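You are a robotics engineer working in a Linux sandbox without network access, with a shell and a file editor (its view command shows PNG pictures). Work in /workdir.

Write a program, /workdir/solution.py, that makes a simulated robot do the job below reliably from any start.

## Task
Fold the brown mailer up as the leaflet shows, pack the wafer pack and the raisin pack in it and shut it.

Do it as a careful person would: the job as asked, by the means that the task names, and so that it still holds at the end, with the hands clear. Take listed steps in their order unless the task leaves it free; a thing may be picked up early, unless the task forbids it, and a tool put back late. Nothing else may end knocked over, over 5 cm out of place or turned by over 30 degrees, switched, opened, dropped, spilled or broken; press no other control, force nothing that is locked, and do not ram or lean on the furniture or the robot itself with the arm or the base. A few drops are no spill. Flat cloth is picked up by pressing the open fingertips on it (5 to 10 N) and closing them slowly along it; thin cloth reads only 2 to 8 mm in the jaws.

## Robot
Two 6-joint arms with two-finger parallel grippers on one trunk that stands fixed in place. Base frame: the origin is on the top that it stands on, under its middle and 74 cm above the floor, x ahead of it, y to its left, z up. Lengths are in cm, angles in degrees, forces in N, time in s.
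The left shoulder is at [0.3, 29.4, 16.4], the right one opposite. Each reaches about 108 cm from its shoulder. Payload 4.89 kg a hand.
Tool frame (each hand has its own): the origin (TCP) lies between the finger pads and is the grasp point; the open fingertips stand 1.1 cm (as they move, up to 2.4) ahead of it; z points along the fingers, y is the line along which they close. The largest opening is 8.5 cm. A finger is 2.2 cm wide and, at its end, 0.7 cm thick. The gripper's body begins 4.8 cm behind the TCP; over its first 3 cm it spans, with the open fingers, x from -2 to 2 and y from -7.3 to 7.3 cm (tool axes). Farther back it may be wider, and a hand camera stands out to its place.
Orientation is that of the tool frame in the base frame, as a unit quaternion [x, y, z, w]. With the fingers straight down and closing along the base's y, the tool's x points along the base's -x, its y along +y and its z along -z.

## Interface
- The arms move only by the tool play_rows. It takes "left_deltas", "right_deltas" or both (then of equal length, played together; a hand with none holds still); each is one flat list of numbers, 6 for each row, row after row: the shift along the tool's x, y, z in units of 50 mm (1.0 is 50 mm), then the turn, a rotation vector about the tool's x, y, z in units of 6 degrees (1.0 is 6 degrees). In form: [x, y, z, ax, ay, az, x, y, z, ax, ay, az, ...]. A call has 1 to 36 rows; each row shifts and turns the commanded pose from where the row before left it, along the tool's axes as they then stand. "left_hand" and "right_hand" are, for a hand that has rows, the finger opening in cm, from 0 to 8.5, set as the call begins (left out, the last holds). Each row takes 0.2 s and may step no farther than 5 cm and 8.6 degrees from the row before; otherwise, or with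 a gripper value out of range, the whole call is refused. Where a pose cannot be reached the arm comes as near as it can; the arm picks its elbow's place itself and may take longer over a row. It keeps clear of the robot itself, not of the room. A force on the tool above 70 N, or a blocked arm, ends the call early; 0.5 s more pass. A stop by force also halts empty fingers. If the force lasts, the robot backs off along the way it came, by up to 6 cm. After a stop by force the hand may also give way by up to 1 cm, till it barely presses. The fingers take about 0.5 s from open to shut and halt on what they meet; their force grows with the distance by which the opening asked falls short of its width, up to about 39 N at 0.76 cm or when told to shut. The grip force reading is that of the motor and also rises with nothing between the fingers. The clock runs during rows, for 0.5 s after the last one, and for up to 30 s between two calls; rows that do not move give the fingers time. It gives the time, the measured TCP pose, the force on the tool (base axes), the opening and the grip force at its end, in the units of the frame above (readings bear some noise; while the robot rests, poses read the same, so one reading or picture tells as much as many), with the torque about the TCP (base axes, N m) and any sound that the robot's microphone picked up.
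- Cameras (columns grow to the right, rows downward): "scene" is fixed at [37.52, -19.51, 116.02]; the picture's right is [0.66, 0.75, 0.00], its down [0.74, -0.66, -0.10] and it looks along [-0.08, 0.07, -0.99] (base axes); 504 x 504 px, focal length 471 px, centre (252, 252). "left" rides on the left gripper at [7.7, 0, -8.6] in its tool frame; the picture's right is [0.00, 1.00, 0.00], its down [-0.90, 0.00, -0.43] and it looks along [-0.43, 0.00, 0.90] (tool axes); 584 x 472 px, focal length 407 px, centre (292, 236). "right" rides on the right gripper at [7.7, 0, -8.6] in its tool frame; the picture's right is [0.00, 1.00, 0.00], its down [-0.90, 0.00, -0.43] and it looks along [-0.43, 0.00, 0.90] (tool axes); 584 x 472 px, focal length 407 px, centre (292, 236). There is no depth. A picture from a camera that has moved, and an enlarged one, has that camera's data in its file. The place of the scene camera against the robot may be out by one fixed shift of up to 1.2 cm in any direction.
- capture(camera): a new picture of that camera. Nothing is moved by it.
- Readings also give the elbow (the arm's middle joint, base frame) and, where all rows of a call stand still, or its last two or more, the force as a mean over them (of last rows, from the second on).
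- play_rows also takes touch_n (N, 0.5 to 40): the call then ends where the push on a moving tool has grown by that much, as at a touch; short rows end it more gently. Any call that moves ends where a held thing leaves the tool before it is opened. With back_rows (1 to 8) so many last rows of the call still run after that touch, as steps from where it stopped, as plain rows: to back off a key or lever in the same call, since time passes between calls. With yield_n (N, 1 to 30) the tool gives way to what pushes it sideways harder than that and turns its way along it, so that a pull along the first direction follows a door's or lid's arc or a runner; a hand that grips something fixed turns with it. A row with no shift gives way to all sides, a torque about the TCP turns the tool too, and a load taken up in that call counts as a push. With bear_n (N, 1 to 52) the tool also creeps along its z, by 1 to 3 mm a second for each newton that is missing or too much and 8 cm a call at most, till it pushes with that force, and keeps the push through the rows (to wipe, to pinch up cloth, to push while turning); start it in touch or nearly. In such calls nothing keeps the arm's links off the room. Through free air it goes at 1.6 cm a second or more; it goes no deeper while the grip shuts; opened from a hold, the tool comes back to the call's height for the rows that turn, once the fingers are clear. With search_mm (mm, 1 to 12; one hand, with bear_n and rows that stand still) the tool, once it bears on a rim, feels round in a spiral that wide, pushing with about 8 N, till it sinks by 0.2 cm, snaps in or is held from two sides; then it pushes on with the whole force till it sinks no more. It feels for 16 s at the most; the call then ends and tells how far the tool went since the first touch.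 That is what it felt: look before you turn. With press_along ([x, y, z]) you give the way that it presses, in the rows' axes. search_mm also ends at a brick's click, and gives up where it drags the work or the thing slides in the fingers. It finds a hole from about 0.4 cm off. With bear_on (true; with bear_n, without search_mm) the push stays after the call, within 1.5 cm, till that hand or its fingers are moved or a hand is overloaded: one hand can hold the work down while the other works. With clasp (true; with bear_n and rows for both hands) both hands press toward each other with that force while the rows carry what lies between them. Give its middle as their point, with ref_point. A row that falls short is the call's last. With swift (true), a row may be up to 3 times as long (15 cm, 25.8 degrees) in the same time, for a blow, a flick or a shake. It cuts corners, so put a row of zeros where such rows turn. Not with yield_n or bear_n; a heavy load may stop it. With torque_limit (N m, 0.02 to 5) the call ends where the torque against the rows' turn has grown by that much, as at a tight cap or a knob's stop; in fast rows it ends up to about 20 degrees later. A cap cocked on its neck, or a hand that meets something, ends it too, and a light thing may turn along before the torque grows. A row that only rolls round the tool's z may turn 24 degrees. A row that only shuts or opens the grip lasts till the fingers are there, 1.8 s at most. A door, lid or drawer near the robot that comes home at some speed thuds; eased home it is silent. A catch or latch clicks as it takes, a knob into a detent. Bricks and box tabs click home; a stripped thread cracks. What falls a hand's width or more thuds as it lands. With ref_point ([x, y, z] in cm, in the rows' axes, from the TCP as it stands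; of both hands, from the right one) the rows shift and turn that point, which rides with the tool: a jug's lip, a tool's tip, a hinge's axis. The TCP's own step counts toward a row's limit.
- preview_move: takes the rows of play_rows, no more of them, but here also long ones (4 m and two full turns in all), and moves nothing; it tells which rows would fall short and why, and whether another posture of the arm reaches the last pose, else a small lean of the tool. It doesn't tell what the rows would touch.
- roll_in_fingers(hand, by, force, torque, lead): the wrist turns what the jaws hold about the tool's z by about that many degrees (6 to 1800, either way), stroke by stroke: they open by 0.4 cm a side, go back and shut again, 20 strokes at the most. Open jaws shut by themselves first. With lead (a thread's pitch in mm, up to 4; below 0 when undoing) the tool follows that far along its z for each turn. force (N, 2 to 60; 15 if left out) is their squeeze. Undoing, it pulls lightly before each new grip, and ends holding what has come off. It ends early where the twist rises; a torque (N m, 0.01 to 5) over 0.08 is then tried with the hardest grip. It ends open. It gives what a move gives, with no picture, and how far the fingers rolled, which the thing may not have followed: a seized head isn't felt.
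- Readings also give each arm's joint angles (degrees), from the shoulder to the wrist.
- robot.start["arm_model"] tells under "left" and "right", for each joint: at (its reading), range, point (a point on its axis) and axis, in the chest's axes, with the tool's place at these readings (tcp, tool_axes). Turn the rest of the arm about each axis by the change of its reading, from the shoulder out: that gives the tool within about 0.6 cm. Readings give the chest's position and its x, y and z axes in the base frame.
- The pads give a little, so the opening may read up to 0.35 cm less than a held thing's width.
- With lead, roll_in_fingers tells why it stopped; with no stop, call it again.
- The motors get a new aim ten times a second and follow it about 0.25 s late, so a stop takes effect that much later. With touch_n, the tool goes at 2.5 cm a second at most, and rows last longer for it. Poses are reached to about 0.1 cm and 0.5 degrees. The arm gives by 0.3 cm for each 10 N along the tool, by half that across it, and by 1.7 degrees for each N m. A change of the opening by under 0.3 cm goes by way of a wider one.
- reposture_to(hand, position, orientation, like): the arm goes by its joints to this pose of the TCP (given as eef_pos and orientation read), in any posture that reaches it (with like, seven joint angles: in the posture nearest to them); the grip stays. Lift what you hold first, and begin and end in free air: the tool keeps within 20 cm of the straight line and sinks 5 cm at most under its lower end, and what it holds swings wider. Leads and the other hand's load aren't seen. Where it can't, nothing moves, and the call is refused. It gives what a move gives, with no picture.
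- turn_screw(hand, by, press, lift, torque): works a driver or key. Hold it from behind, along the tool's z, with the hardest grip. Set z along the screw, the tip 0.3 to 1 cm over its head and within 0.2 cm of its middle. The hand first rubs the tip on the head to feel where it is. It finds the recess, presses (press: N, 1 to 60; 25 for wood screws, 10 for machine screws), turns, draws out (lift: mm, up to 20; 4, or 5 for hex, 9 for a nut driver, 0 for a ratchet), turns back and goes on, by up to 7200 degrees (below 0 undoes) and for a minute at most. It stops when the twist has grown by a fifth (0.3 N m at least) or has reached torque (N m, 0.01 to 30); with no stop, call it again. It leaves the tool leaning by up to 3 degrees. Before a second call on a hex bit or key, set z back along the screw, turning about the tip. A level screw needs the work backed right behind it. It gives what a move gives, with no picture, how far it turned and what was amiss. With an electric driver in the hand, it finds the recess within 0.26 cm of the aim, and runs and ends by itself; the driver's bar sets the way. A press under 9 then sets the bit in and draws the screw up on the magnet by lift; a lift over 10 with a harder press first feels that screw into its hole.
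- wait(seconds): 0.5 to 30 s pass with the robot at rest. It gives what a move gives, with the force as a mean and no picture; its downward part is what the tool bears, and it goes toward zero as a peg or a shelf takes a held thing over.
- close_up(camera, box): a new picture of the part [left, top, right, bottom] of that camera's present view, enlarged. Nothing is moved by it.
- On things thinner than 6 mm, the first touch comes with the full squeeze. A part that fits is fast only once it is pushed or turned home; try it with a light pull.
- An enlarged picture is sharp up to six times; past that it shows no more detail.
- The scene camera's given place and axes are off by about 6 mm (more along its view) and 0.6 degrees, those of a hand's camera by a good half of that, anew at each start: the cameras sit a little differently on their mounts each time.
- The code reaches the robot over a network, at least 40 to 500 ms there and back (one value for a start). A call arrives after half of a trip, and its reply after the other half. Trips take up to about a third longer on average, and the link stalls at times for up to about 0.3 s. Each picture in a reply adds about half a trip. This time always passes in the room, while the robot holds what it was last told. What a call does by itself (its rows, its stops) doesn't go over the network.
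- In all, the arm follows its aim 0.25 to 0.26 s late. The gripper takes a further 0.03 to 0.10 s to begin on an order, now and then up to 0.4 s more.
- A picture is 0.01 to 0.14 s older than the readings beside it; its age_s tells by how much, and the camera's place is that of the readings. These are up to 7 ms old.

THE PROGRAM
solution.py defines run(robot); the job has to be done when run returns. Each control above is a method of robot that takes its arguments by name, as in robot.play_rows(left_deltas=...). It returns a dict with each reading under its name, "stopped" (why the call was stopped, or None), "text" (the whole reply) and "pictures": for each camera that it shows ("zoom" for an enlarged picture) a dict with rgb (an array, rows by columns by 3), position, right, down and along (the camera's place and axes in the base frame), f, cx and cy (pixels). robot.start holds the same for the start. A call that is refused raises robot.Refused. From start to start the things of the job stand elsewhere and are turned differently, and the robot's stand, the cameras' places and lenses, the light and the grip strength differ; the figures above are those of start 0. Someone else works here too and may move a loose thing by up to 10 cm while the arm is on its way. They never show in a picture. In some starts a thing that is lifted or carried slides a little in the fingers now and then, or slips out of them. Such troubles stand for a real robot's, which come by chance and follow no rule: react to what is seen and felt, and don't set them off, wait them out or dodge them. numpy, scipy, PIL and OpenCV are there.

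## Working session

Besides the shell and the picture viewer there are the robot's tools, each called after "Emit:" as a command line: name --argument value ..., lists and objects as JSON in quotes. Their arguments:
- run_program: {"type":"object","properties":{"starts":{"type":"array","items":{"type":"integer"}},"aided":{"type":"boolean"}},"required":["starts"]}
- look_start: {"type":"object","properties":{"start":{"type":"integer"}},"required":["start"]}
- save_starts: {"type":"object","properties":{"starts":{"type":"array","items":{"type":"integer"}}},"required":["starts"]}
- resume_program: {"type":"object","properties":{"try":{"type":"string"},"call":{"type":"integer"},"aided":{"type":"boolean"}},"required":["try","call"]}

Start 0 reads:
time_s: 0.0
left_eef_pos: [55.92, 4.46, 25.91]
left_orientation: [0.0, 1.0, 0.0, 0.0]
left_contact_force: [0.2, -0.5, -0.7]
left_ft_torque: [-0.01, 0.03, 0.02]
left_opening: 8.52
left_finger_force: 0.0
left_joint angles: [24.6, 17.0, 0.0, 83.2, 100.2, 90.0, 24.6]
left_elbow: [17.07, 36.01, 56.9]
right_eef_pos: [27.22, -76.87, 31.29]
right_orientation: [0.0, 1.0, 0.0, 0.0]
right_contact_force: [0.3, 0.5, 1.0]
right_ft_torque: [0.0, 0.01, -0.01]
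right_opening: 8.51
right_finger_force: 0.1
right_joint angles: [-77.9, -14.4, 0.0, 107.4, 93.0, 90.0, -77.9]
right_elbow: [4.71, -31.65, 57.82]
chest position: [0.0, 0.0, 16.41]
chest axes: [[1.0, 0.0004, 0.0], [-0.0004, 1.0, 0.0], [0.0, 0.0, 1.0]]
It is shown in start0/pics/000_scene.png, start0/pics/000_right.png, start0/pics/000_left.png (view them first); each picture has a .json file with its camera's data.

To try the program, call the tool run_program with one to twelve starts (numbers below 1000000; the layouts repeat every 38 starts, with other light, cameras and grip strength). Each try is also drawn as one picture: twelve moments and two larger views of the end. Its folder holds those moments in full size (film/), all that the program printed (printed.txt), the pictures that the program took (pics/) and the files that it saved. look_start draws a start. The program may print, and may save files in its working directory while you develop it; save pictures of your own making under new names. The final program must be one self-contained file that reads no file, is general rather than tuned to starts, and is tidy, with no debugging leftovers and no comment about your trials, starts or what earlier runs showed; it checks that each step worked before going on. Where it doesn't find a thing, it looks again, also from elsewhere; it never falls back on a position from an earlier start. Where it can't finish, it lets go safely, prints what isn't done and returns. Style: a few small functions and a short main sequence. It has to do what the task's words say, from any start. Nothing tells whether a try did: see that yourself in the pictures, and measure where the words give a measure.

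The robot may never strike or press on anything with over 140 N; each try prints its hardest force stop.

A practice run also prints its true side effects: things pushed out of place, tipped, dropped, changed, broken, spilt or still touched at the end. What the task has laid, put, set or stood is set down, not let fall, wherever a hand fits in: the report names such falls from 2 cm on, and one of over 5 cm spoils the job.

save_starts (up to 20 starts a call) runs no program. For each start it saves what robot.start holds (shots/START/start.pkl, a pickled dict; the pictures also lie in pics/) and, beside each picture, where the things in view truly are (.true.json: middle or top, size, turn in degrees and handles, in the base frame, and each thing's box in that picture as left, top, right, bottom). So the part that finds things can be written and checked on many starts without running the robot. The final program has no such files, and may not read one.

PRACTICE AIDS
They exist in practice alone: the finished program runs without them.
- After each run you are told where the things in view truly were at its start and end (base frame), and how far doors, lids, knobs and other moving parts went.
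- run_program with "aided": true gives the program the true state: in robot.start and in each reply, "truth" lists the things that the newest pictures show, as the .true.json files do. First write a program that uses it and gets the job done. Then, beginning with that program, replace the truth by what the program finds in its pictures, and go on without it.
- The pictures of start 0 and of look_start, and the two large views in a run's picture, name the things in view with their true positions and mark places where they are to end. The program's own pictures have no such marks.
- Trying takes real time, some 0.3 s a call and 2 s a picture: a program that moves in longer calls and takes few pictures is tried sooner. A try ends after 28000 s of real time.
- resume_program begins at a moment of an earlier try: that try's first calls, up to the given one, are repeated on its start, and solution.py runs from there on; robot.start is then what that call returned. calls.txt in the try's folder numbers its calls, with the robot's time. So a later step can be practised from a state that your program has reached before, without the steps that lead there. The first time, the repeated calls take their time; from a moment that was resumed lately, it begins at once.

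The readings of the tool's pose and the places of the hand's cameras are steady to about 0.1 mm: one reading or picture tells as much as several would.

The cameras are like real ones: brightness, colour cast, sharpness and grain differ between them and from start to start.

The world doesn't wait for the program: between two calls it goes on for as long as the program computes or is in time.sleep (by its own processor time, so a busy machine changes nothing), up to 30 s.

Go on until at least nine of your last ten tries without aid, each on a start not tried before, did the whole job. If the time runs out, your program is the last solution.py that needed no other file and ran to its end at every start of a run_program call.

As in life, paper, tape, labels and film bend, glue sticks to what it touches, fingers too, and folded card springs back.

```bash
cd /workdir; ls -laR . | head -50; cat start0/pics/*.json; nproc; free -g; python3 -V
```

```text
.:
total 16
drwxr-xr-x  4 agent agent 4096 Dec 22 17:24 .
drwxr-xr-x 22 root  root  4096 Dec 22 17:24 ..
drwxr-xr-x  2 agent agent 4096 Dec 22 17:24 pics
drwxr-xr-x  3 agent agent 4096 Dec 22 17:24 start0

./pics:
total 8
drwxr-xr-x 2 agent agent 4096 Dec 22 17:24 .
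drwxr-xr-x 4 agent agent 4096 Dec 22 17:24 ..

./start0:
total 12
drwxr-xr-x 3 agent agent 4096 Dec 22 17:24 .
drwxr-xr-x 4 agent agent 4096 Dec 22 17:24 ..
drwxr-xr-x 2 agent agent 4096 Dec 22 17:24 pics

./start0/pics:
total 876
drwxr-xr-x 2 agent agent   4096 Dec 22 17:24 .
drwxr-xr-x 3 agent agent   4096 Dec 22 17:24 ..
-rw-r--r-- 1 agent agent    187 Jan  1  1970 000_left.json
-rw-r--r-- 1 agent agent 270353 Jan  1  1970 000_left.png
-rw-r--r-- 1 agent agent    192 Jan  1  1970 000_right.json
-rw-r--r-- 1 agent agent 259460 Jan  1  1970 000_right.png
-rw-r--r-- 1 agent agent    195 Jan  1  1970 000_scene.json
-rw-r--r-- 1 agent agent 337275 Jan  1  1970 000_scene.png
{"position": [48.12, 4.4, 34.48], "right": [0.0, 1.0, 0.0004], "down": [0.9024, -0.0002, 0.4307], "along": [0.4307, 0.0004, -0.9024], "f": 406.9, "cx": 292.0, "cy": 236.0, "age_s": 0.033}{"position": [19.62, -76.92, 39.78], "right": [0.0005, 1.0, 0.0012], "down": [0.9028, -0.001, 0.4301], "along": [0.4301, 0.0008, -0.9028], "f": 406.9, "cx": 292.0, "cy": 236.0, "age_s": 0.051}{"position": [37.52, -19.51, 116.02], "right": [0.6642, 0.7476, 0.0], "down": [0.7437, -0.6607, -0.1016], "along": [-0.076, 0.0675, -0.9948], "f": 470.7, "cx": 252.0, "cy": 252.0, "age_s": 0.026}2
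               total        used        free      shared  buff/cache   available
Mem:               3           0           3           0           0           3
Swap:              0           0           0
Python 3.13.15
```

View /workdir/start0/pics/000_scene.png

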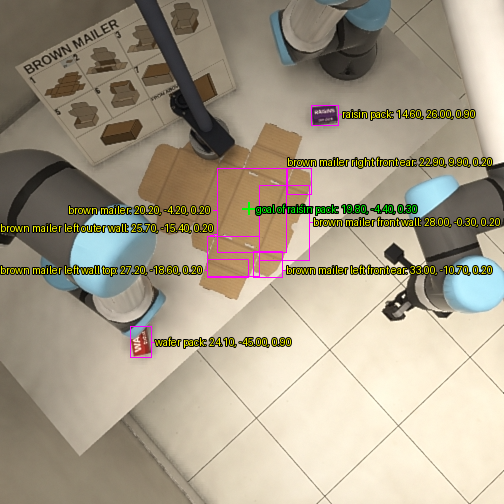

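View /workdir/start0/pics/000_left.png

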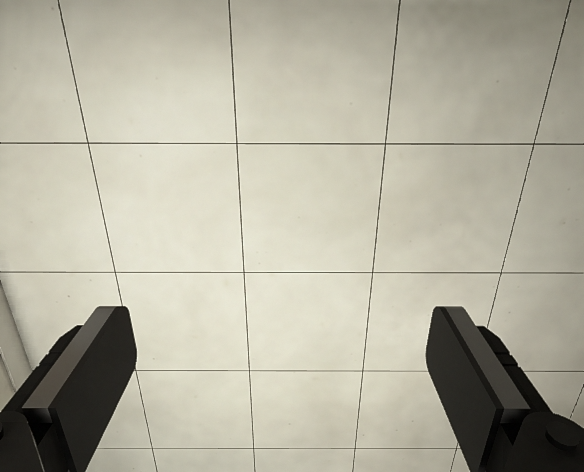

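View /workdir/start0/pics/000_right.png

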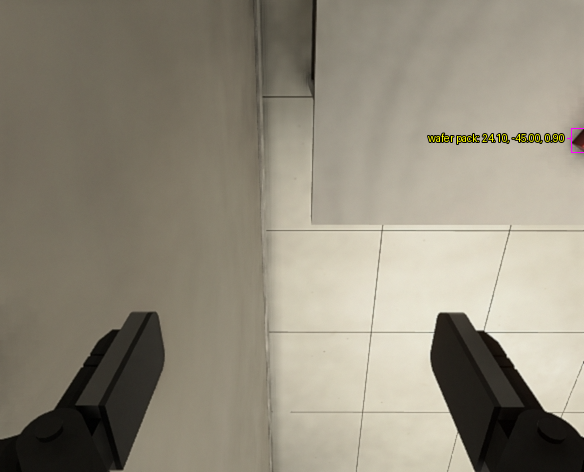

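Emit:
save_starts --starts '[0,1,2,3,4,5,6,7,8,9,10,11,12,13,14,15,16,17,18,19]'

```text
shots/0: start.pkl, pics/000_scene.true.json, pics/000_right.true.json, pics/000_left.true.json
shots/1: start.pkl, pics/000_scene.true.json, pics/000_right.true.json, pics/000_left.true.json
shots/2: start.pkl, pics/000_scene.true.json, pics/000_right.true.json, pics/000_left.true.json
shots/3: start.pkl, pics/000_scene.true.json, pics/000_right.true.json, pics/000_left.true.json
shots/4: start.pkl, pics/000_scene.true.json, pics/000_right.true.json, pics/000_left.true.json
shots/5: start.pkl, pics/000_scene.true.json, pics/000_right.true.json, pics/000_left.true.json
shots/6: start.pkl, pics/000_scene.true.json, pics/000_right.true.json, pics/000_left.true.json
shots/7: start.pkl, pics/000_scene.true.json, pics/000_right.true.json, pics/000_left.true.json
shots/8: start.pkl, pics/000_scene.true.json, pics/000_right.true.json, pics/000_left.true.json
shots/9: start.pkl, pics/000_scene.true.json, pics/000_right.true.json, pics/000_left.true.json
shots/10: start.pkl, pics/000_scene.true.json, pics/000_right.true.json, pics/000_left.true.json
shots/11: start.pkl, pics/000_scene.true.json, pics/000_right.true.json, pics/000_left.true.json
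shots/12: start.pkl, pics/000_scene.true.json, pics/000_right.true.json, pics/000_left.true.json
shots/13: start.pkl, pics/000_scene.true.json, pics/000_right.true.json, pics/000_left.true.json
shots/14: start.pkl, pics/000_scene.true.json, pics/000_right.true.json, pics/000_left.true.json
shots/15: start.pkl, pics/000_scene.true.json, pics/000_right.true.json, pics/000_left.true.json
shots/16: start.pkl, pics/000_scene.true.json, pics/000_right.true.json, pics/000_left.true.json
shots/17: start.pkl, pics/000_scene.true.json, pics/000_right.true.json, pics/000_left.true.json
shots/18: start.pkl, pics/000_scene.true.json, pics/000_right.true.json, pics/000_left.true.json
shots/19: start.pkl, pics/000_scene.true.json, pics/000_right.true.json, pics/000_left.true.json
```

Emit:
look_start --start 1

```text
time_s: 0.0
left_eef_pos: [40.74, 63.56, 36.1]
left_orientation: [0.0, 1.0, 0.0, 0.0]
left_contact_force: [0.5, -0.1, 0.9]
left_ft_torque: [0.0, 0.01, -0.02]
left_opening: 8.51
left_finger_force: 0.1
left_joint angles: [-51.0, -14.3, 0.0, 100.3, 86.0, 90.0, -51.0]
left_elbow: [-0.0, 33.48, 57.62]
right_eef_pos: [54.98, -24.04, 32.11]
right_orientation: [0.0, 1.0, 0.0, 0.0]
right_contact_force: [-0.6, 0.7, -0.9]
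right_ft_torque: [0.02, -0.01, 0.0]
right_opening: 8.51
right_finger_force: 0.1
right_joint angles: [5.3, 1.8, 0.0, 92.0, 93.7, 90.0, 5.3]
right_elbow: [7.0, -41.23, 58.86]
chest position: [0.0, 0.02, 16.41]
chest axes: [[1.0, 0.0, 0.0], [0.0, 1.0, 0.0], [0.0, 0.0, 1.0]]
pictures: runs/002_start1/pics/000_scene.png, runs/002_start1/pics/000_right.png, runs/002_start1/pics/000_left.png
```

```bash
cd /workdir; cat shots/0/pics/000_scene.true.json; echo; python3 -c "
import pickle
d=pickle.load(open('shots/0/start.pkl','rb'))
for k,v in d.items():
    if k!='pictures': print(k, v)
"; ls shots/0/pics
```

```text
{"time_s": 0.0, "things": [{"name": "brown mailer", "centre": [20.2, -4.2, 0.2], "size": [18.6, 11.3, 0.3], "yaw": 116.0, "tilt": 0, "foot_top_z": [0.0, 0.3], "box": [217, 168, 286, 252]}, {"name": "wafer pack", "centre": [24.1, -45.0, 0.9], "size": [11.5, 4.0, 1.8], "yaw": 150.0, "tilt": 0, "foot_top_z": [0.0, 1.8], "box": [130, 326, 151, 357]}, {"name": "brown mailer inside", "top": [19.8, -4.4, 0.3], "size": [14.2, 8.6], "yaw": 116.0}, {"name": "raisin pack", "centre": [14.6, 26.0, 0.9], "size": [6.2, 4.2, 1.8], "yaw": 54.0, "tilt": 0, "foot_top_z": [0.0, 1.8], "box": [311, 105, 338, 125]}, {"name": "brown mailer left front ear", "centre": [33.0, -10.7, 0.2], "handles": [[33.5, -12.6, 0.2]], "moves": "turns", "axis": [-0.9, -0.44, 0.0], "pivot": [32.1, -8.4, 0.2], "now": -0.0, "shut_open": [90.0, 0.0], "box": [253, 251, 282, 277]}, {"name": "brown mailer front wall", "centre": [28.0, -0.3, 0.2], "moves": "turns", "axis": [0.44, -0.9, 0.0], "pivot": [25.2, -1.7, 0.2], "now": 0.0, "shut_open": [90.0, 0.0], "box": [259, 185, 309, 260]}, {"name": "brown mailer right front ear", "centre": [22.9, 9.9, 0.2], "handles": [[21.7, 11.5, 0.2]], "moves": "turns", "axis": [0.9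, 0.44, 0.0], "pivot": [24.2, 7.8, 0.2], "now": -0.0, "shut_open": [90.0, 0.0], "box": [287, 168, 311, 194]}, {"name": "brown mailer left outer wall", "centre": [25.7, -15.4, 0.2], "moves": "turns", "axis": [-0.9, -0.44, 0.0], "pivot": [24.3, -12.6, 0.2], "now": -0.0, "shut_open": [90.0, 0.0], "box": [207, 236, 259, 276]}, {"name": "brown mailer left wall top", "centre": [27.2, -18.6, 0.2], "moves": "turns", "axis": [-0.9, -0.44, 0.0], "pivot": [27.0, -18.2, 0.2], "now": 0.0, "shut_open": [90.0, 0.0], "box": [207, 259, 248, 277]}]}
stopped None
text time_s: 0.0
left_eef_pos: [55.92, 4.46, 25.91]
left_orientation: [0.0, 1.0, 0.0, 0.0]
left_contact_force: [0.2, -0.5, -0.7]
left_ft_torque: [-0.01, 0.03, 0.02]
left_opening: 8.52
left_finger_force: 0.0
left_joint angles: [24.6, 17.0, 0.0, 83.2, 100.2, 90.0, 24.6]
left_elbow: [17.07, 36.01, 56.9]
right_eef_pos: [27.22, -76.87, 31.29]
right_orientation: [0.0, 1.0, 0.0, 0.0]
right_contact_force: [0.3, 0.5, 1.0]
right_ft_torque: [0.0, 0.01, -0.01]
right_opening: 8.51
right_finger_force: 0.1
right_joint angles: [-77.9, -14.4, 0.0, 107.4, 93.0, 90.0, -77.9]
right_elbow: [4.71, -31.65, 57.82]
chest position: [0.0, 0.0, 16.41]
chest axes: [[1.0, 0.0004, 0.0], [-0.0004, 1.0, 0.0], [0.0, 0.0, 1.0]]
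time_s 0.0
left_eef_pos [55.92, 4.46, 25.91]
left_orientation [0.0, 1.0, 0.0, 0.0]
left_contact_force [0.2, -0.5, -0.7]
left_ft_torque [-0.01, 0.03, 0.02]
left_opening 8.52
left_finger_force 0.0
left_joint angles [24.6, 17.0, 0.0, 83.2, 100.2, 90.0, 24.6]
left_elbow [17.07, 36.01, 56.9]
right_eef_pos [27.22, -76.87, 31.29]
right_orientation [0.0, 1.0, 0.0, 0.0]
right_contact_force [0.3, 0.5, 1.0]
right_ft_torque [0.0, 0.01, -0.01]
right_opening 8.51
right_finger_force 0.1
right_joint angles [-77.9, -14.4, 0.0, 107.4, 93.0, 90.0, -77.9]
right_elbow [4.71, -31.65, 57.82]
chest position [0.0, 0.0, 16.41]
chest axes [[1.0, 0.0004, 0.0], [-0.0004, 1.0, 0.0], [0.0, 0.0, 1.0]]
arm_model {'left': {'at': [24.57, 17.02, 0.0, 83.16, 100.19, 89.99, 24.59], 'range': [[-170.0, 170.0], [-95.0, 112.0], [0.0, 0.0], [2.0, 164.0], [-66.0, 273.0], [-170.0, 170.0], [-175.0, 175.0]], 'point': [[6.0, 42.0, 0.0], [0.26, 29.45, 0.0], [0.26, 29.45, 0.0], [17.02, 36.19, 40.64], [52.11, 20.15, 33.71], [46.83, 8.6, 33.71], [55.93, 4.44, 23.71]], 'axis': [[0.0, 0.0, -1.0], [0.4158, 0.9094, 0.0], [0.0, 0.0, 0.0], [0.4158, 0.9094, 0.0], [-0.4158, -0.9094, 0.0], [0.9094, -0.4158, 0.0002], [-0.0001, 0.0002, 1.0]], 'slides': [False, False, False, False, False, False, False], 'tcp': [55.93, 4.43, 9.51], 'tool_axes': [[-1.0, -0.0004, -0.0001], [-0.0004, 1.0, -0.0002], [0.0001, -0.0002, -1.0]]}, 'right': {'at': [-77.88, -14.38, 0.0, 107.39, 92.97, 90.02, -77.86], 'range': [[-170.0, 170.0], [-95.0, 112.0], [0.0, 0.0], [2.0, 164.0], [-66.0, 273.0], [-170.0, 170.0], [-175.0, 175.0]], 'point': [[6.0, -42.0, 0.0], [19.49, -39.1, 0.0], [19.49, -39.1, 0.0], [4.47, -31.53, 41.17], [12.69, -69.81, 39.11], [25.1, -67.14, 39.11], [27.2, -76.91, 29.11]], 'axis': [[0.0, 0.0, 1.0], [0.9777, 0.21, 0.0], [0.0, 0.0, 0.0], [0.9777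, 0.21, 0.0], [-0.9777, -0.21, 0.0], [-0.21, 0.9777, 0.0007], [-0.0004, 0.0007, -1.0]], 'slides': [False, False, False, False, False, False, False], 'tcp': [27.19, -76.9, 14.9], 'tool_axes': [[-1.0, 0.0003, 0.0004], [0.0003, 1.0, 0.0007], [-0.0004, 0.0007, -1.0]]}}
000_left.json
000_left.png
000_left.true.json
000_right.json
000_right.png
000_right.true.json
000_scene.json
000_scene.png
000_scene.true.json
```

Emit:
save_starts --starts '[20,21,22,23,24,25,26,27,28,29,30,31,32,33,34,35,36,37]'

```text
shots/20: start.pkl, pics/000_scene.true.json, pics/000_right.true.json, pics/000_left.true.json
shots/21: start.pkl, pics/000_scene.true.json, pics/000_right.true.json, pics/000_left.true.json
shots/22: start.pkl, pics/000_scene.true.json, pics/000_right.true.json, pics/000_left.true.json
shots/23: start.pkl, pics/000_scene.true.json, pics/000_right.true.json, pics/000_left.true.json
shots/24: start.pkl, pics/000_scene.true.json, pics/000_right.true.json, pics/000_left.true.json
shots/25: start.pkl, pics/000_scene.true.json, pics/000_right.true.json, pics/000_left.true.json
shots/26: start.pkl, pics/000_scene.true.json, pics/000_right.true.json, pics/000_left.true.json
shots/27: start.pkl, pics/000_scene.true.json, pics/000_right.true.json, pics/000_left.true.json
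shots/28: start.pkl, pics/000_scene.true.json, pics/000_right.true.json, pics/000_left.true.json
shots/29: start.pkl, pics/000_scene.true.json, pics/000_right.true.json, pics/000_left.true.json
shots/30: start.pkl, pics/000_scene.true.json, pics/000_right.true.json, pics/000_left.true.json
shots/31: start.pkl, pics/000_scene.true.json, pics/000_right.true.json, pics/000_left.true.json
shots/32: start.pkl, pics/000_scene.true.json, pics/000_right.true.json, pics/000_left.true.json
shots/33: start.pkl, pics/000_scene.true.json, pics/000_right.true.json, pics/000_left.true.json
shots/34: start.pkl, pics/000_scene.true.json, pics/000_right.true.json, pics/000_left.true.json
shots/35: start.pkl, pics/000_scene.true.json, pics/000_right.true.json, pics/000_left.true.json
shots/36: start.pkl, pics/000_scene.true.json, pics/000_right.true.json, pics/000_left.true.json
shots/37: start.pkl, pics/000_scene.true.json, pics/000_right.true.json, pics/000_left.true.json
```

View /workdir/runs/002_start1/pics/000_scene.png

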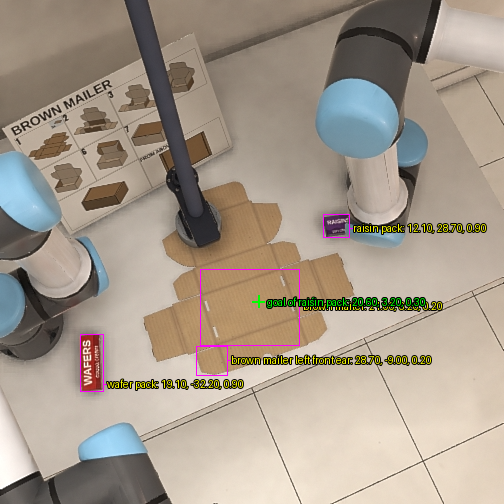

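```bash
cd /workdir; cat > /tmp/mont.py <<'E'
import pickle, numpy as np, json, cv2
from PIL import Image
for k in range(0,38,12):
    ims=[]
    for s in range(k,k+12):
        if s<38:
            d=pickle.load(open(f'shots/{s}/start.pkl','rb'))
            im=d['pictures']['scene']['rgb'].copy()
            im=cv2.resize(im,(504,504))
            cv2.putText(im,str(s),(5,25),0,0.9,(255,0,0),2)
        else: im=np.zeros((504,504,3),np.uint8)
        ims.append(im)
    Image.fromarray(np.vstack([np.hstack(ims[i*4:i*4+4]) for i in range(3)])).save(f'/tmp/m{k}.png')
for s in range(38):
    t=json.load(open(f'shots/{s}/pics/000_scene.true.json'))['things']
    d=pickle.load(open(f'shots/{s}/start.pkl','rb'))
    p=d['pictures']['scene']
    print(s,[(x['name'][:6],x.get('centre'),x.get('size'),x.get('yaw')) for x in t if 'size' in x and 'inside' not in x['name']], p['position'],p['f'],p['rgb'].shape, d['chest position'])
E
python3 /tmp/mont.py
```

```text
0 [('brown ', [20.2, -4.2, 0.2], [18.6, 11.3, 0.3], 116.0), ('wafer ', [24.1, -45.0, 0.9], [11.5, 4.0, 1.8], 150.0), ('raisin', [14.6, 26.0, 0.9], [6.2, 4.2, 1.8], 54.0)] [ 37.52 -19.51 116.02] 470.7 (504, 504, 3) [0.0, 0.0, 16.41]
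1 [('brown ', [21.0, 3.2, 0.2], [18.6, 11.3, 0.3], 86.0), ('wafer ', [19.1, -32.2, 0.9], [11.5, 4.0, 1.8], 162.0), ('raisin', [12.1, 28.7, 0.9], [6.2, 4.2, 1.8], 75.0)] [ 49.7  -10.44 147.46] 692.4 (504, 504, 3) [0.0, 0.02, 16.41]
2 [('brown ', [23.4, 1.5, 0.2], [18.6, 11.3, 0.3], 79.0), ('wafer ', [4.3, -23.6, 0.9], [11.5, 4.0, 1.8], -137.0), ('raisin', [12.0, 24.4, 0.9], [6.2, 4.2, 1.8], 4.0)] [ 51.96  -2.1  137.78] 692.4 (504, 504, 3) [0.01, -0.0, 16.42]
3 [('brown ', [11.4, 12.9, 0.2], [18.6, 11.3, 0.3], -92.0), ('wafer ', [32.3, 46.7, 0.9], [11.5, 4.0, 1.8], 67.0), ('mailer', [51.6, 21.2, 13.3], [42.0, 19.3, 26.5], -78.0)] [-14.69 -34.88  97.58] 446.7 (504, 504, 3) [0.01, 0.01, 16.4]
4 [('brown ', [25.2, -0.4, 0.2], [18.6, 11.3, 0.3], 95.0), ('wafer ', [21.2, -43.3, 0.9], [11.5, 4.0, 1.8], 131.0), ('raisin', [23.7, 37.1, 0.9], [6.2, 4.2, 1.8], -5.0)] [ 37.19 -11.06 118.93] 493.9 (504, 504, 3) [-0.02, 0.0, 16.39]
5 [('brown ', [29.7, -0.6, 0.2], [18.6, 11.3, 0.3], 94.0), ('wafer ', [29.3, -33.9, 0.9], [11.5, 4.0, 1.8], 156.0), ('raisin', [23.6, 42.6, 0.9], [6.2, 4.2, 1.8], -154.0)] [ 49.77  -6.66 104.57] 458.3 (504, 504, 3) [0.02, 0.0, 16.42]
6 [('brown ', [16.3, 7.2, 0.2], [18.6, 11.3, 0.3], 84.0), ('wafer ', [22.5, -25.5, 0.9], [11.5, 4.0, 1.8], 172.0), ('raisin', [19.5, 36.7, 0.9], [6.2, 4.2, 1.8], -61.0)] [ 60.53 -46.4   73.94] 469.5 (504, 504, 3) [-0.02, 0.0, 16.41]
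7 [('brown ', [28.4, 5.2, 0.2], [18.6, 11.3, 0.3], 69.0), ('wafer ', [23.8, -33.2, 0.9], [11.5, 4.0, 1.8], 87.0), ('raisin', [24.9, 32.3, 0.9], [6.2, 4.2, 1.8], -28.0)] [ 61.56  16.88 107.74] 586.4 (504, 504, 3) [-0.01, -0.01, 16.39]
8 [('brown ', [11.8, 9.8, 0.2], [18.6, 11.3, 0.3], -91.0), ('wafer ', [23.8, 39.0, 0.9], [11.5, 4.0, 1.8], -170.0), ('raisin', [13.7, -24.8, 0.9], [6.2, 4.2, 1.8], 22.0), ('mailer', [52.1, 10.2, 13.3], [42.0, 19.3, 26.5], -99.0)] [-34.9  -26.35  80.87] 532.6 (504, 504, 3) [-0.03, -0.01, 16.4]
9 [('brown ', [20.3, -1.1, 0.2], [18.6, 11.3, 0.3], 121.0), ('wafer ', [10.4, -27.7, 0.9], [11.5, 4.0, 1.8], -47.0), ('raisin', [14.4, 24.7, 0.9], [6.2, 4.2, 1.8], 116.0)] [40.95 36.21 98.53] 643.0 (504, 504, 3) [0.02, -0.01, 16.39]
10 [('brown ', [22.7, 3.5, 0.2], [18.6, 11.3, 0.3], 108.0), ('wafer ', [20.3, -25.2, 0.9], [11.5, 4.0, 1.8], -175.0), ('raisin', [27.8, 35.8, 0.9], [6.2, 4.2, 1.8], -163.0)] [ 63.94 -54.7   68.29] 639.0 (504, 504, 3) [0.01, 0.0, 16.4]
11 [('brown ', [28.1, 8.2, 0.2], [18.6, 11.3, 0.3], 95.0), ('wafer ', [8.0, -26.7, 0.9], [11.5, 4.0, 1.8], -161.0), ('raisin', [14.5, 29.9, 0.9], [6.2, 4.2, 1.8], 90.0)] [ 45.51  -0.31 123.21] 692.1 (504, 504, 3) [0.0, 0.0, 16.41]
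12 [('brown ', [17.0, 4.3, 0.2], [18.6, 11.3, 0.3], 89.0), ('wafer ', [26.9, -27.5, 0.9], [11.5, 4.0, 1.8], 26.0), ('raisin', [17.8, 36.5, 0.9], [6.2, 4.2, 1.8], 130.0)] [ 33.2  -10.62 111.8 ] 450.2 (504, 504, 3) [0.01, -0.02, 16.39]
13 [('brown ', [24.7, 9.5, 0.2], [18.6, 11.3, 0.3], 107.0), ('wafer ', [22.8, -32.3, 0.9], [11.5, 4.0, 1.8], -167.0), ('raisin', [20.8, 39.0, 0.9], [6.2, 4.2, 1.8], 1.0)] [ 43.37   8.04 116.17] 536.9 (504, 504, 3) [-0.0, -0.01, 16.4]
14 [('brown ', [16.5, 0.3, 0.2], [18.6, 11.3, 0.3], 68.0), ('wafer ', [16.3, -31.7, 0.9], [11.5, 4.0, 1.8], 69.0), ('raisin', [13.4, 21.3, 0.9], [6.2, 4.2, 1.8], 166.0)] [ 35.28 -14.97 108.08] 445.2 (504, 504, 3) [0.0, -0.0, 16.41]
15 [('brown ', [18.4, 9.5, 0.2], [18.6, 11.3, 0.3], 58.0), ('wafer ', [22.1, -26.5, 0.9], [11.5, 4.0, 1.8], -86.0)] [ 40.75  35.76 121.8 ] 340.9 (504, 504, 3) [0.01, 0.01, 16.39]
16 [('brown ', [23.0, 4.9, 0.2], [18.6, 11.3, 0.3], 79.0), ('wafer ', [11.3, -26.0, 0.9], [11.5, 4.0, 1.8], 72.0), ('raisin', [-0.5, 26.5, 0.9], [6.2, 4.2, 1.8], 141.0)] [ 82.89 -49.46  76.18] 692.4 (504, 504, 3) [0.01, 0.0, 16.39]
17 [('brown ', [5.0, -21.1, 0.2], [18.6, 11.3, 0.3], -128.0), ('wafer ', [6.8, 12.9, 0.9], [11.5, 4.0, 1.8], -156.0), ('mailer', [45.8, -7.5, 13.3], [42.0, 19.3, 26.5], -78.0)] [-19.03  19.87  94.95] 514.2 (504, 504, 3) [-0.0, 0.0, 16.38]
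18 [('brown ', [0.0, 17.4, 0.2], [18.6, 11.3, 0.3], -70.0), ('wafer ', [25.1, 51.0, 0.9], [11.5, 4.0, 1.8], 156.0), ('raisin', [22.7, -19.8, 0.9], [6.2, 4.2, 1.8], 79.0), ('mailer', [47.2, 11.3, 13.3], [42.0, 19.3, 26.5], -81.0)] [-26.34   6.04 144.09] 692.4 (504, 504, 3) [-0.01, -0.01, 16.39]
19 [('brown ', [24.2, 1.6, 0.2], [18.6, 11.3, 0.3], 71.0), ('raisin', [24.1, 29.0, 0.9], [6.2, 4.2, 1.8], -84.0)] [ 55.13 130.85 116.4 ] 692.4 (504, 504, 3) [-0.0, -0.0, 16.38]
20 [('brown ', [22.7, 1.0, 0.2], [18.6, 11.3, 0.3], 64.0), ('wafer ', [28.6, -32.3, 0.9], [11.5, 4.0, 1.8], 163.0), ('raisin', [32.0, 32.5, 0.9], [6.2, 4.2, 1.8], 119.0)] [ 34.34   7.07 105.97] 381.9 (504, 504, 3) [0.04, -0.01, 16.39]
21 [('brown ', [22.1, -6.1, 0.2], [18.6, 11.3, 0.3], 68.0), ('wafer ', [3.9, -26.9, 0.9], [11.5, 4.0, 1.8], -88.0), ('raisin', [23.5, 37.3, 0.9], [6.2, 4.2, 1.8], -160.0)] [ 88.31  52.   119.47] 621.6 (504, 504, 3) [-0.01, 0.01, 16.4]
22 [('brown ', [23.7, -12.0, 0.2], [18.6, 11.3, 0.3], 75.0), ('wafer ', [33.2, -38.3, 0.9], [11.5, 4.0, 1.8], -79.0), ('raisin', [22.5, 30.6, 0.9], [6.2, 4.2, 1.8], 48.0)] [103.19  63.79  90.4 ] 584.1 (504, 504, 3) [-0.01, 0.01, 16.39]
23 [('brown ', [15.1, 5.6, 0.2], [18.6, 11.3, 0.3], 68.0), ('wafer ', [0.9, -26.5, 0.9], [11.5, 4.0, 1.8], -56.0), ('raisin', [20.6, 37.6, 0.9], [6.2, 4.2, 1.8], -91.0)] [ 36.95   0.84 127.88] 620.3 (504, 504, 3) [-0.02, -0.0, 16.41]
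24 [('brown ', [27.5, -6.3, 0.2], [18.6, 11.3, 0.3], 77.0), ('raisin', [23.0, 33.6, 0.9], [6.2, 4.2, 1.8], -99.0)] [80.97 50.7  64.89] 429.3 (504, 504, 3) [0.0, 0.0, 16.4]
25 [('brown ', [24.4, 2.2, 0.2], [18.6, 11.3, 0.3], 116.0), ('wafer ', [15.3, -26.8, 0.9], [11.5, 4.0, 1.8], 129.0), ('raisin', [28.5, 36.5, 0.9], [6.2, 4.2, 1.8], -52.0)] [ 79.27 -53.04  64.09] 457.5 (504, 504, 3) [-0.01, 0.0, 16.42]
26 [('brown ', [24.1, 9.4, 0.2], [18.6, 11.3, 0.3], 114.0), ('wafer ', [15.4, -23.7, 0.9], [11.5, 4.0, 1.8], 71.0)] [ 47.5    7.9  116.99] 484.4 (504, 504, 3) [-0.0, 0.01, 16.39]
27 [('brown ', [3.6, 21.3, 0.2], [18.6, 11.3, 0.3], -107.0), ('wafer ', [26.7, 40.0, 0.9], [11.5, 4.0, 1.8], 22.0), ('raisin', [13.0, -6.1, 0.9], [6.2, 4.2, 1.8], 10.0), ('mailer', [48.4, 2.0, 13.3], [42.0, 19.3, 26.5], -89.0)] [-17.14  13.16 108.77] 638.1 (504, 504, 3) [0.02, 0.01, 16.41]
28 [('brown ', [22.5, 5.2, 0.2], [18.6, 11.3, 0.3], 107.0), ('wafer ', [9.9, -26.2, 0.9], [11.5, 4.0, 1.8], -124.0), ('raisin', [24.6, 38.6, 0.9], [6.2, 4.2, 1.8], 135.0)] [ 53.32  19.85 112.41] 551.0 (504, 504, 3) [0.01, 0.0, 16.4]
29 [('brown ', [24.9, 11.2, 0.2], [18.6, 11.3, 0.3], 88.0), ('wafer ', [7.1, -21.7, 0.9], [11.5, 4.0, 1.8], 42.0), ('raisin', [19.8, 40.1, 0.9], [6.2, 4.2, 1.8], 130.0)] [101.98 -51.76  86.61] 623.8 (504, 504, 3) [-0.0, 0.0, 16.42]
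30 [('brown ', [18.6, 10.0, 0.2], [18.6, 11.3, 0.3], 75.0), ('wafer ', [13.8, -21.3, 0.9], [11.5, 4.0, 1.8], 91.0)] [ 41.22  24.54 119.18] 500.0 (504, 504, 3) [0.01, 0.0, 16.4]
31 [('brown ', [24.1, -3.3, 0.2], [18.6, 11.3, 0.3], 82.0), ('wafer ', [27.8, -35.1, 0.9], [11.5, 4.0, 1.8], 61.0), ('raisin', [18.7, 28.5, 0.9], [6.2, 4.2, 1.8], 177.0)] [ 39.65   0.36 114.15] 459.0 (504, 504, 3) [0.0, -0.0, 16.4]
32 [('brown ', [20.1, -4.6, 0.2], [18.6, 11.3, 0.3], 98.0), ('wafer ', [-0.3, -29.1, 0.9], [11.5, 4.0, 1.8], -40.0), ('raisin', [2.2, 27.4, 0.9], [6.2, 4.2, 1.8], -69.0)] [ 35.27  -7.53 123.37] 587.0 (504, 504, 3) [0.01, 0.0, 16.4]
33 [('brown ', [0.9, 17.6, 0.2], [18.6, 11.3, 0.3], -107.0), ('wafer ', [29.2, 49.3, 0.9], [11.5, 4.0, 1.8], 37.0), ('raisin', [7.9, -20.4, 0.9], [6.2, 4.2, 1.8], 50.0), ('mailer', [46.0, 3.1, 13.3], [42.0, 19.3, 26.5], -89.0)] [ -8.1  -29.88  97.13] 453.8 (504, 504, 3) [0.01, 0.01, 16.4]
34 [('brown ', [16.9, -11.1, 0.2], [18.6, 11.3, 0.3], 110.0), ('wafer ', [15.7, -62.7, 0.9], [11.5, 4.0, 1.8], -44.0), ('raisin', [23.0, 13.1, 0.9], [6.2, 4.2, 1.8], 12.0)] [106.58  92.15  98.84] 692.4 (504, 504, 3) [0.01, -0.0, 16.4]
35 [('brown ', [7.6, 18.0, 0.2], [18.6, 11.3, 0.3], -62.0), ('wafer ', [23.8, 54.4, 0.9], [11.5, 4.0, 1.8], 173.0), ('raisin', [27.4, -16.0, 0.9], [6.2, 4.2, 1.8], 150.0), ('mailer', [47.1, 7.4, 13.3], [42.0, 19.3, 26.5], -96.0)] [-55.31 -32.28 110.85] 692.4 (504, 504, 3) [-0.0, -0.0, 16.41]
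36 [('brown ', [12.8, -6.9, 0.2], [18.6, 11.3, 0.3], -96.0), ('wafer ', [13.1, 26.3, 0.9], [11.5, 4.0, 1.8], 158.0), ('raisin', [20.6, -40.7, 0.9], [6.2, 4.2, 1.8], 24.0), ('mailer', [52.6, -10.2, 13.3], [42.0, 19.3, 26.5], -101.0)] [-10.29  -0.88  81.85] 245.8 (504, 504, 3) [0.0, -0.01, 16.41]
37 [('brown ', [3.6, -20.9, 0.2], [18.6, 11.3, 0.3], -77.0), ('wafer ', [23.9, 19.9, 0.9], [11.5, 4.0, 1.8], 163.0), ('raisin', [21.0, -39.1, 0.9], [6.2, 4.2, 1.8], 71.0), ('mailer', [44.5, -11.6, 13.3], [42.0, 19.3, 26.5], -90.0)] [-28.41  27.99  85.64] 525.8 (504, 504, 3) [-0.02, 0.0, 16.4]
```

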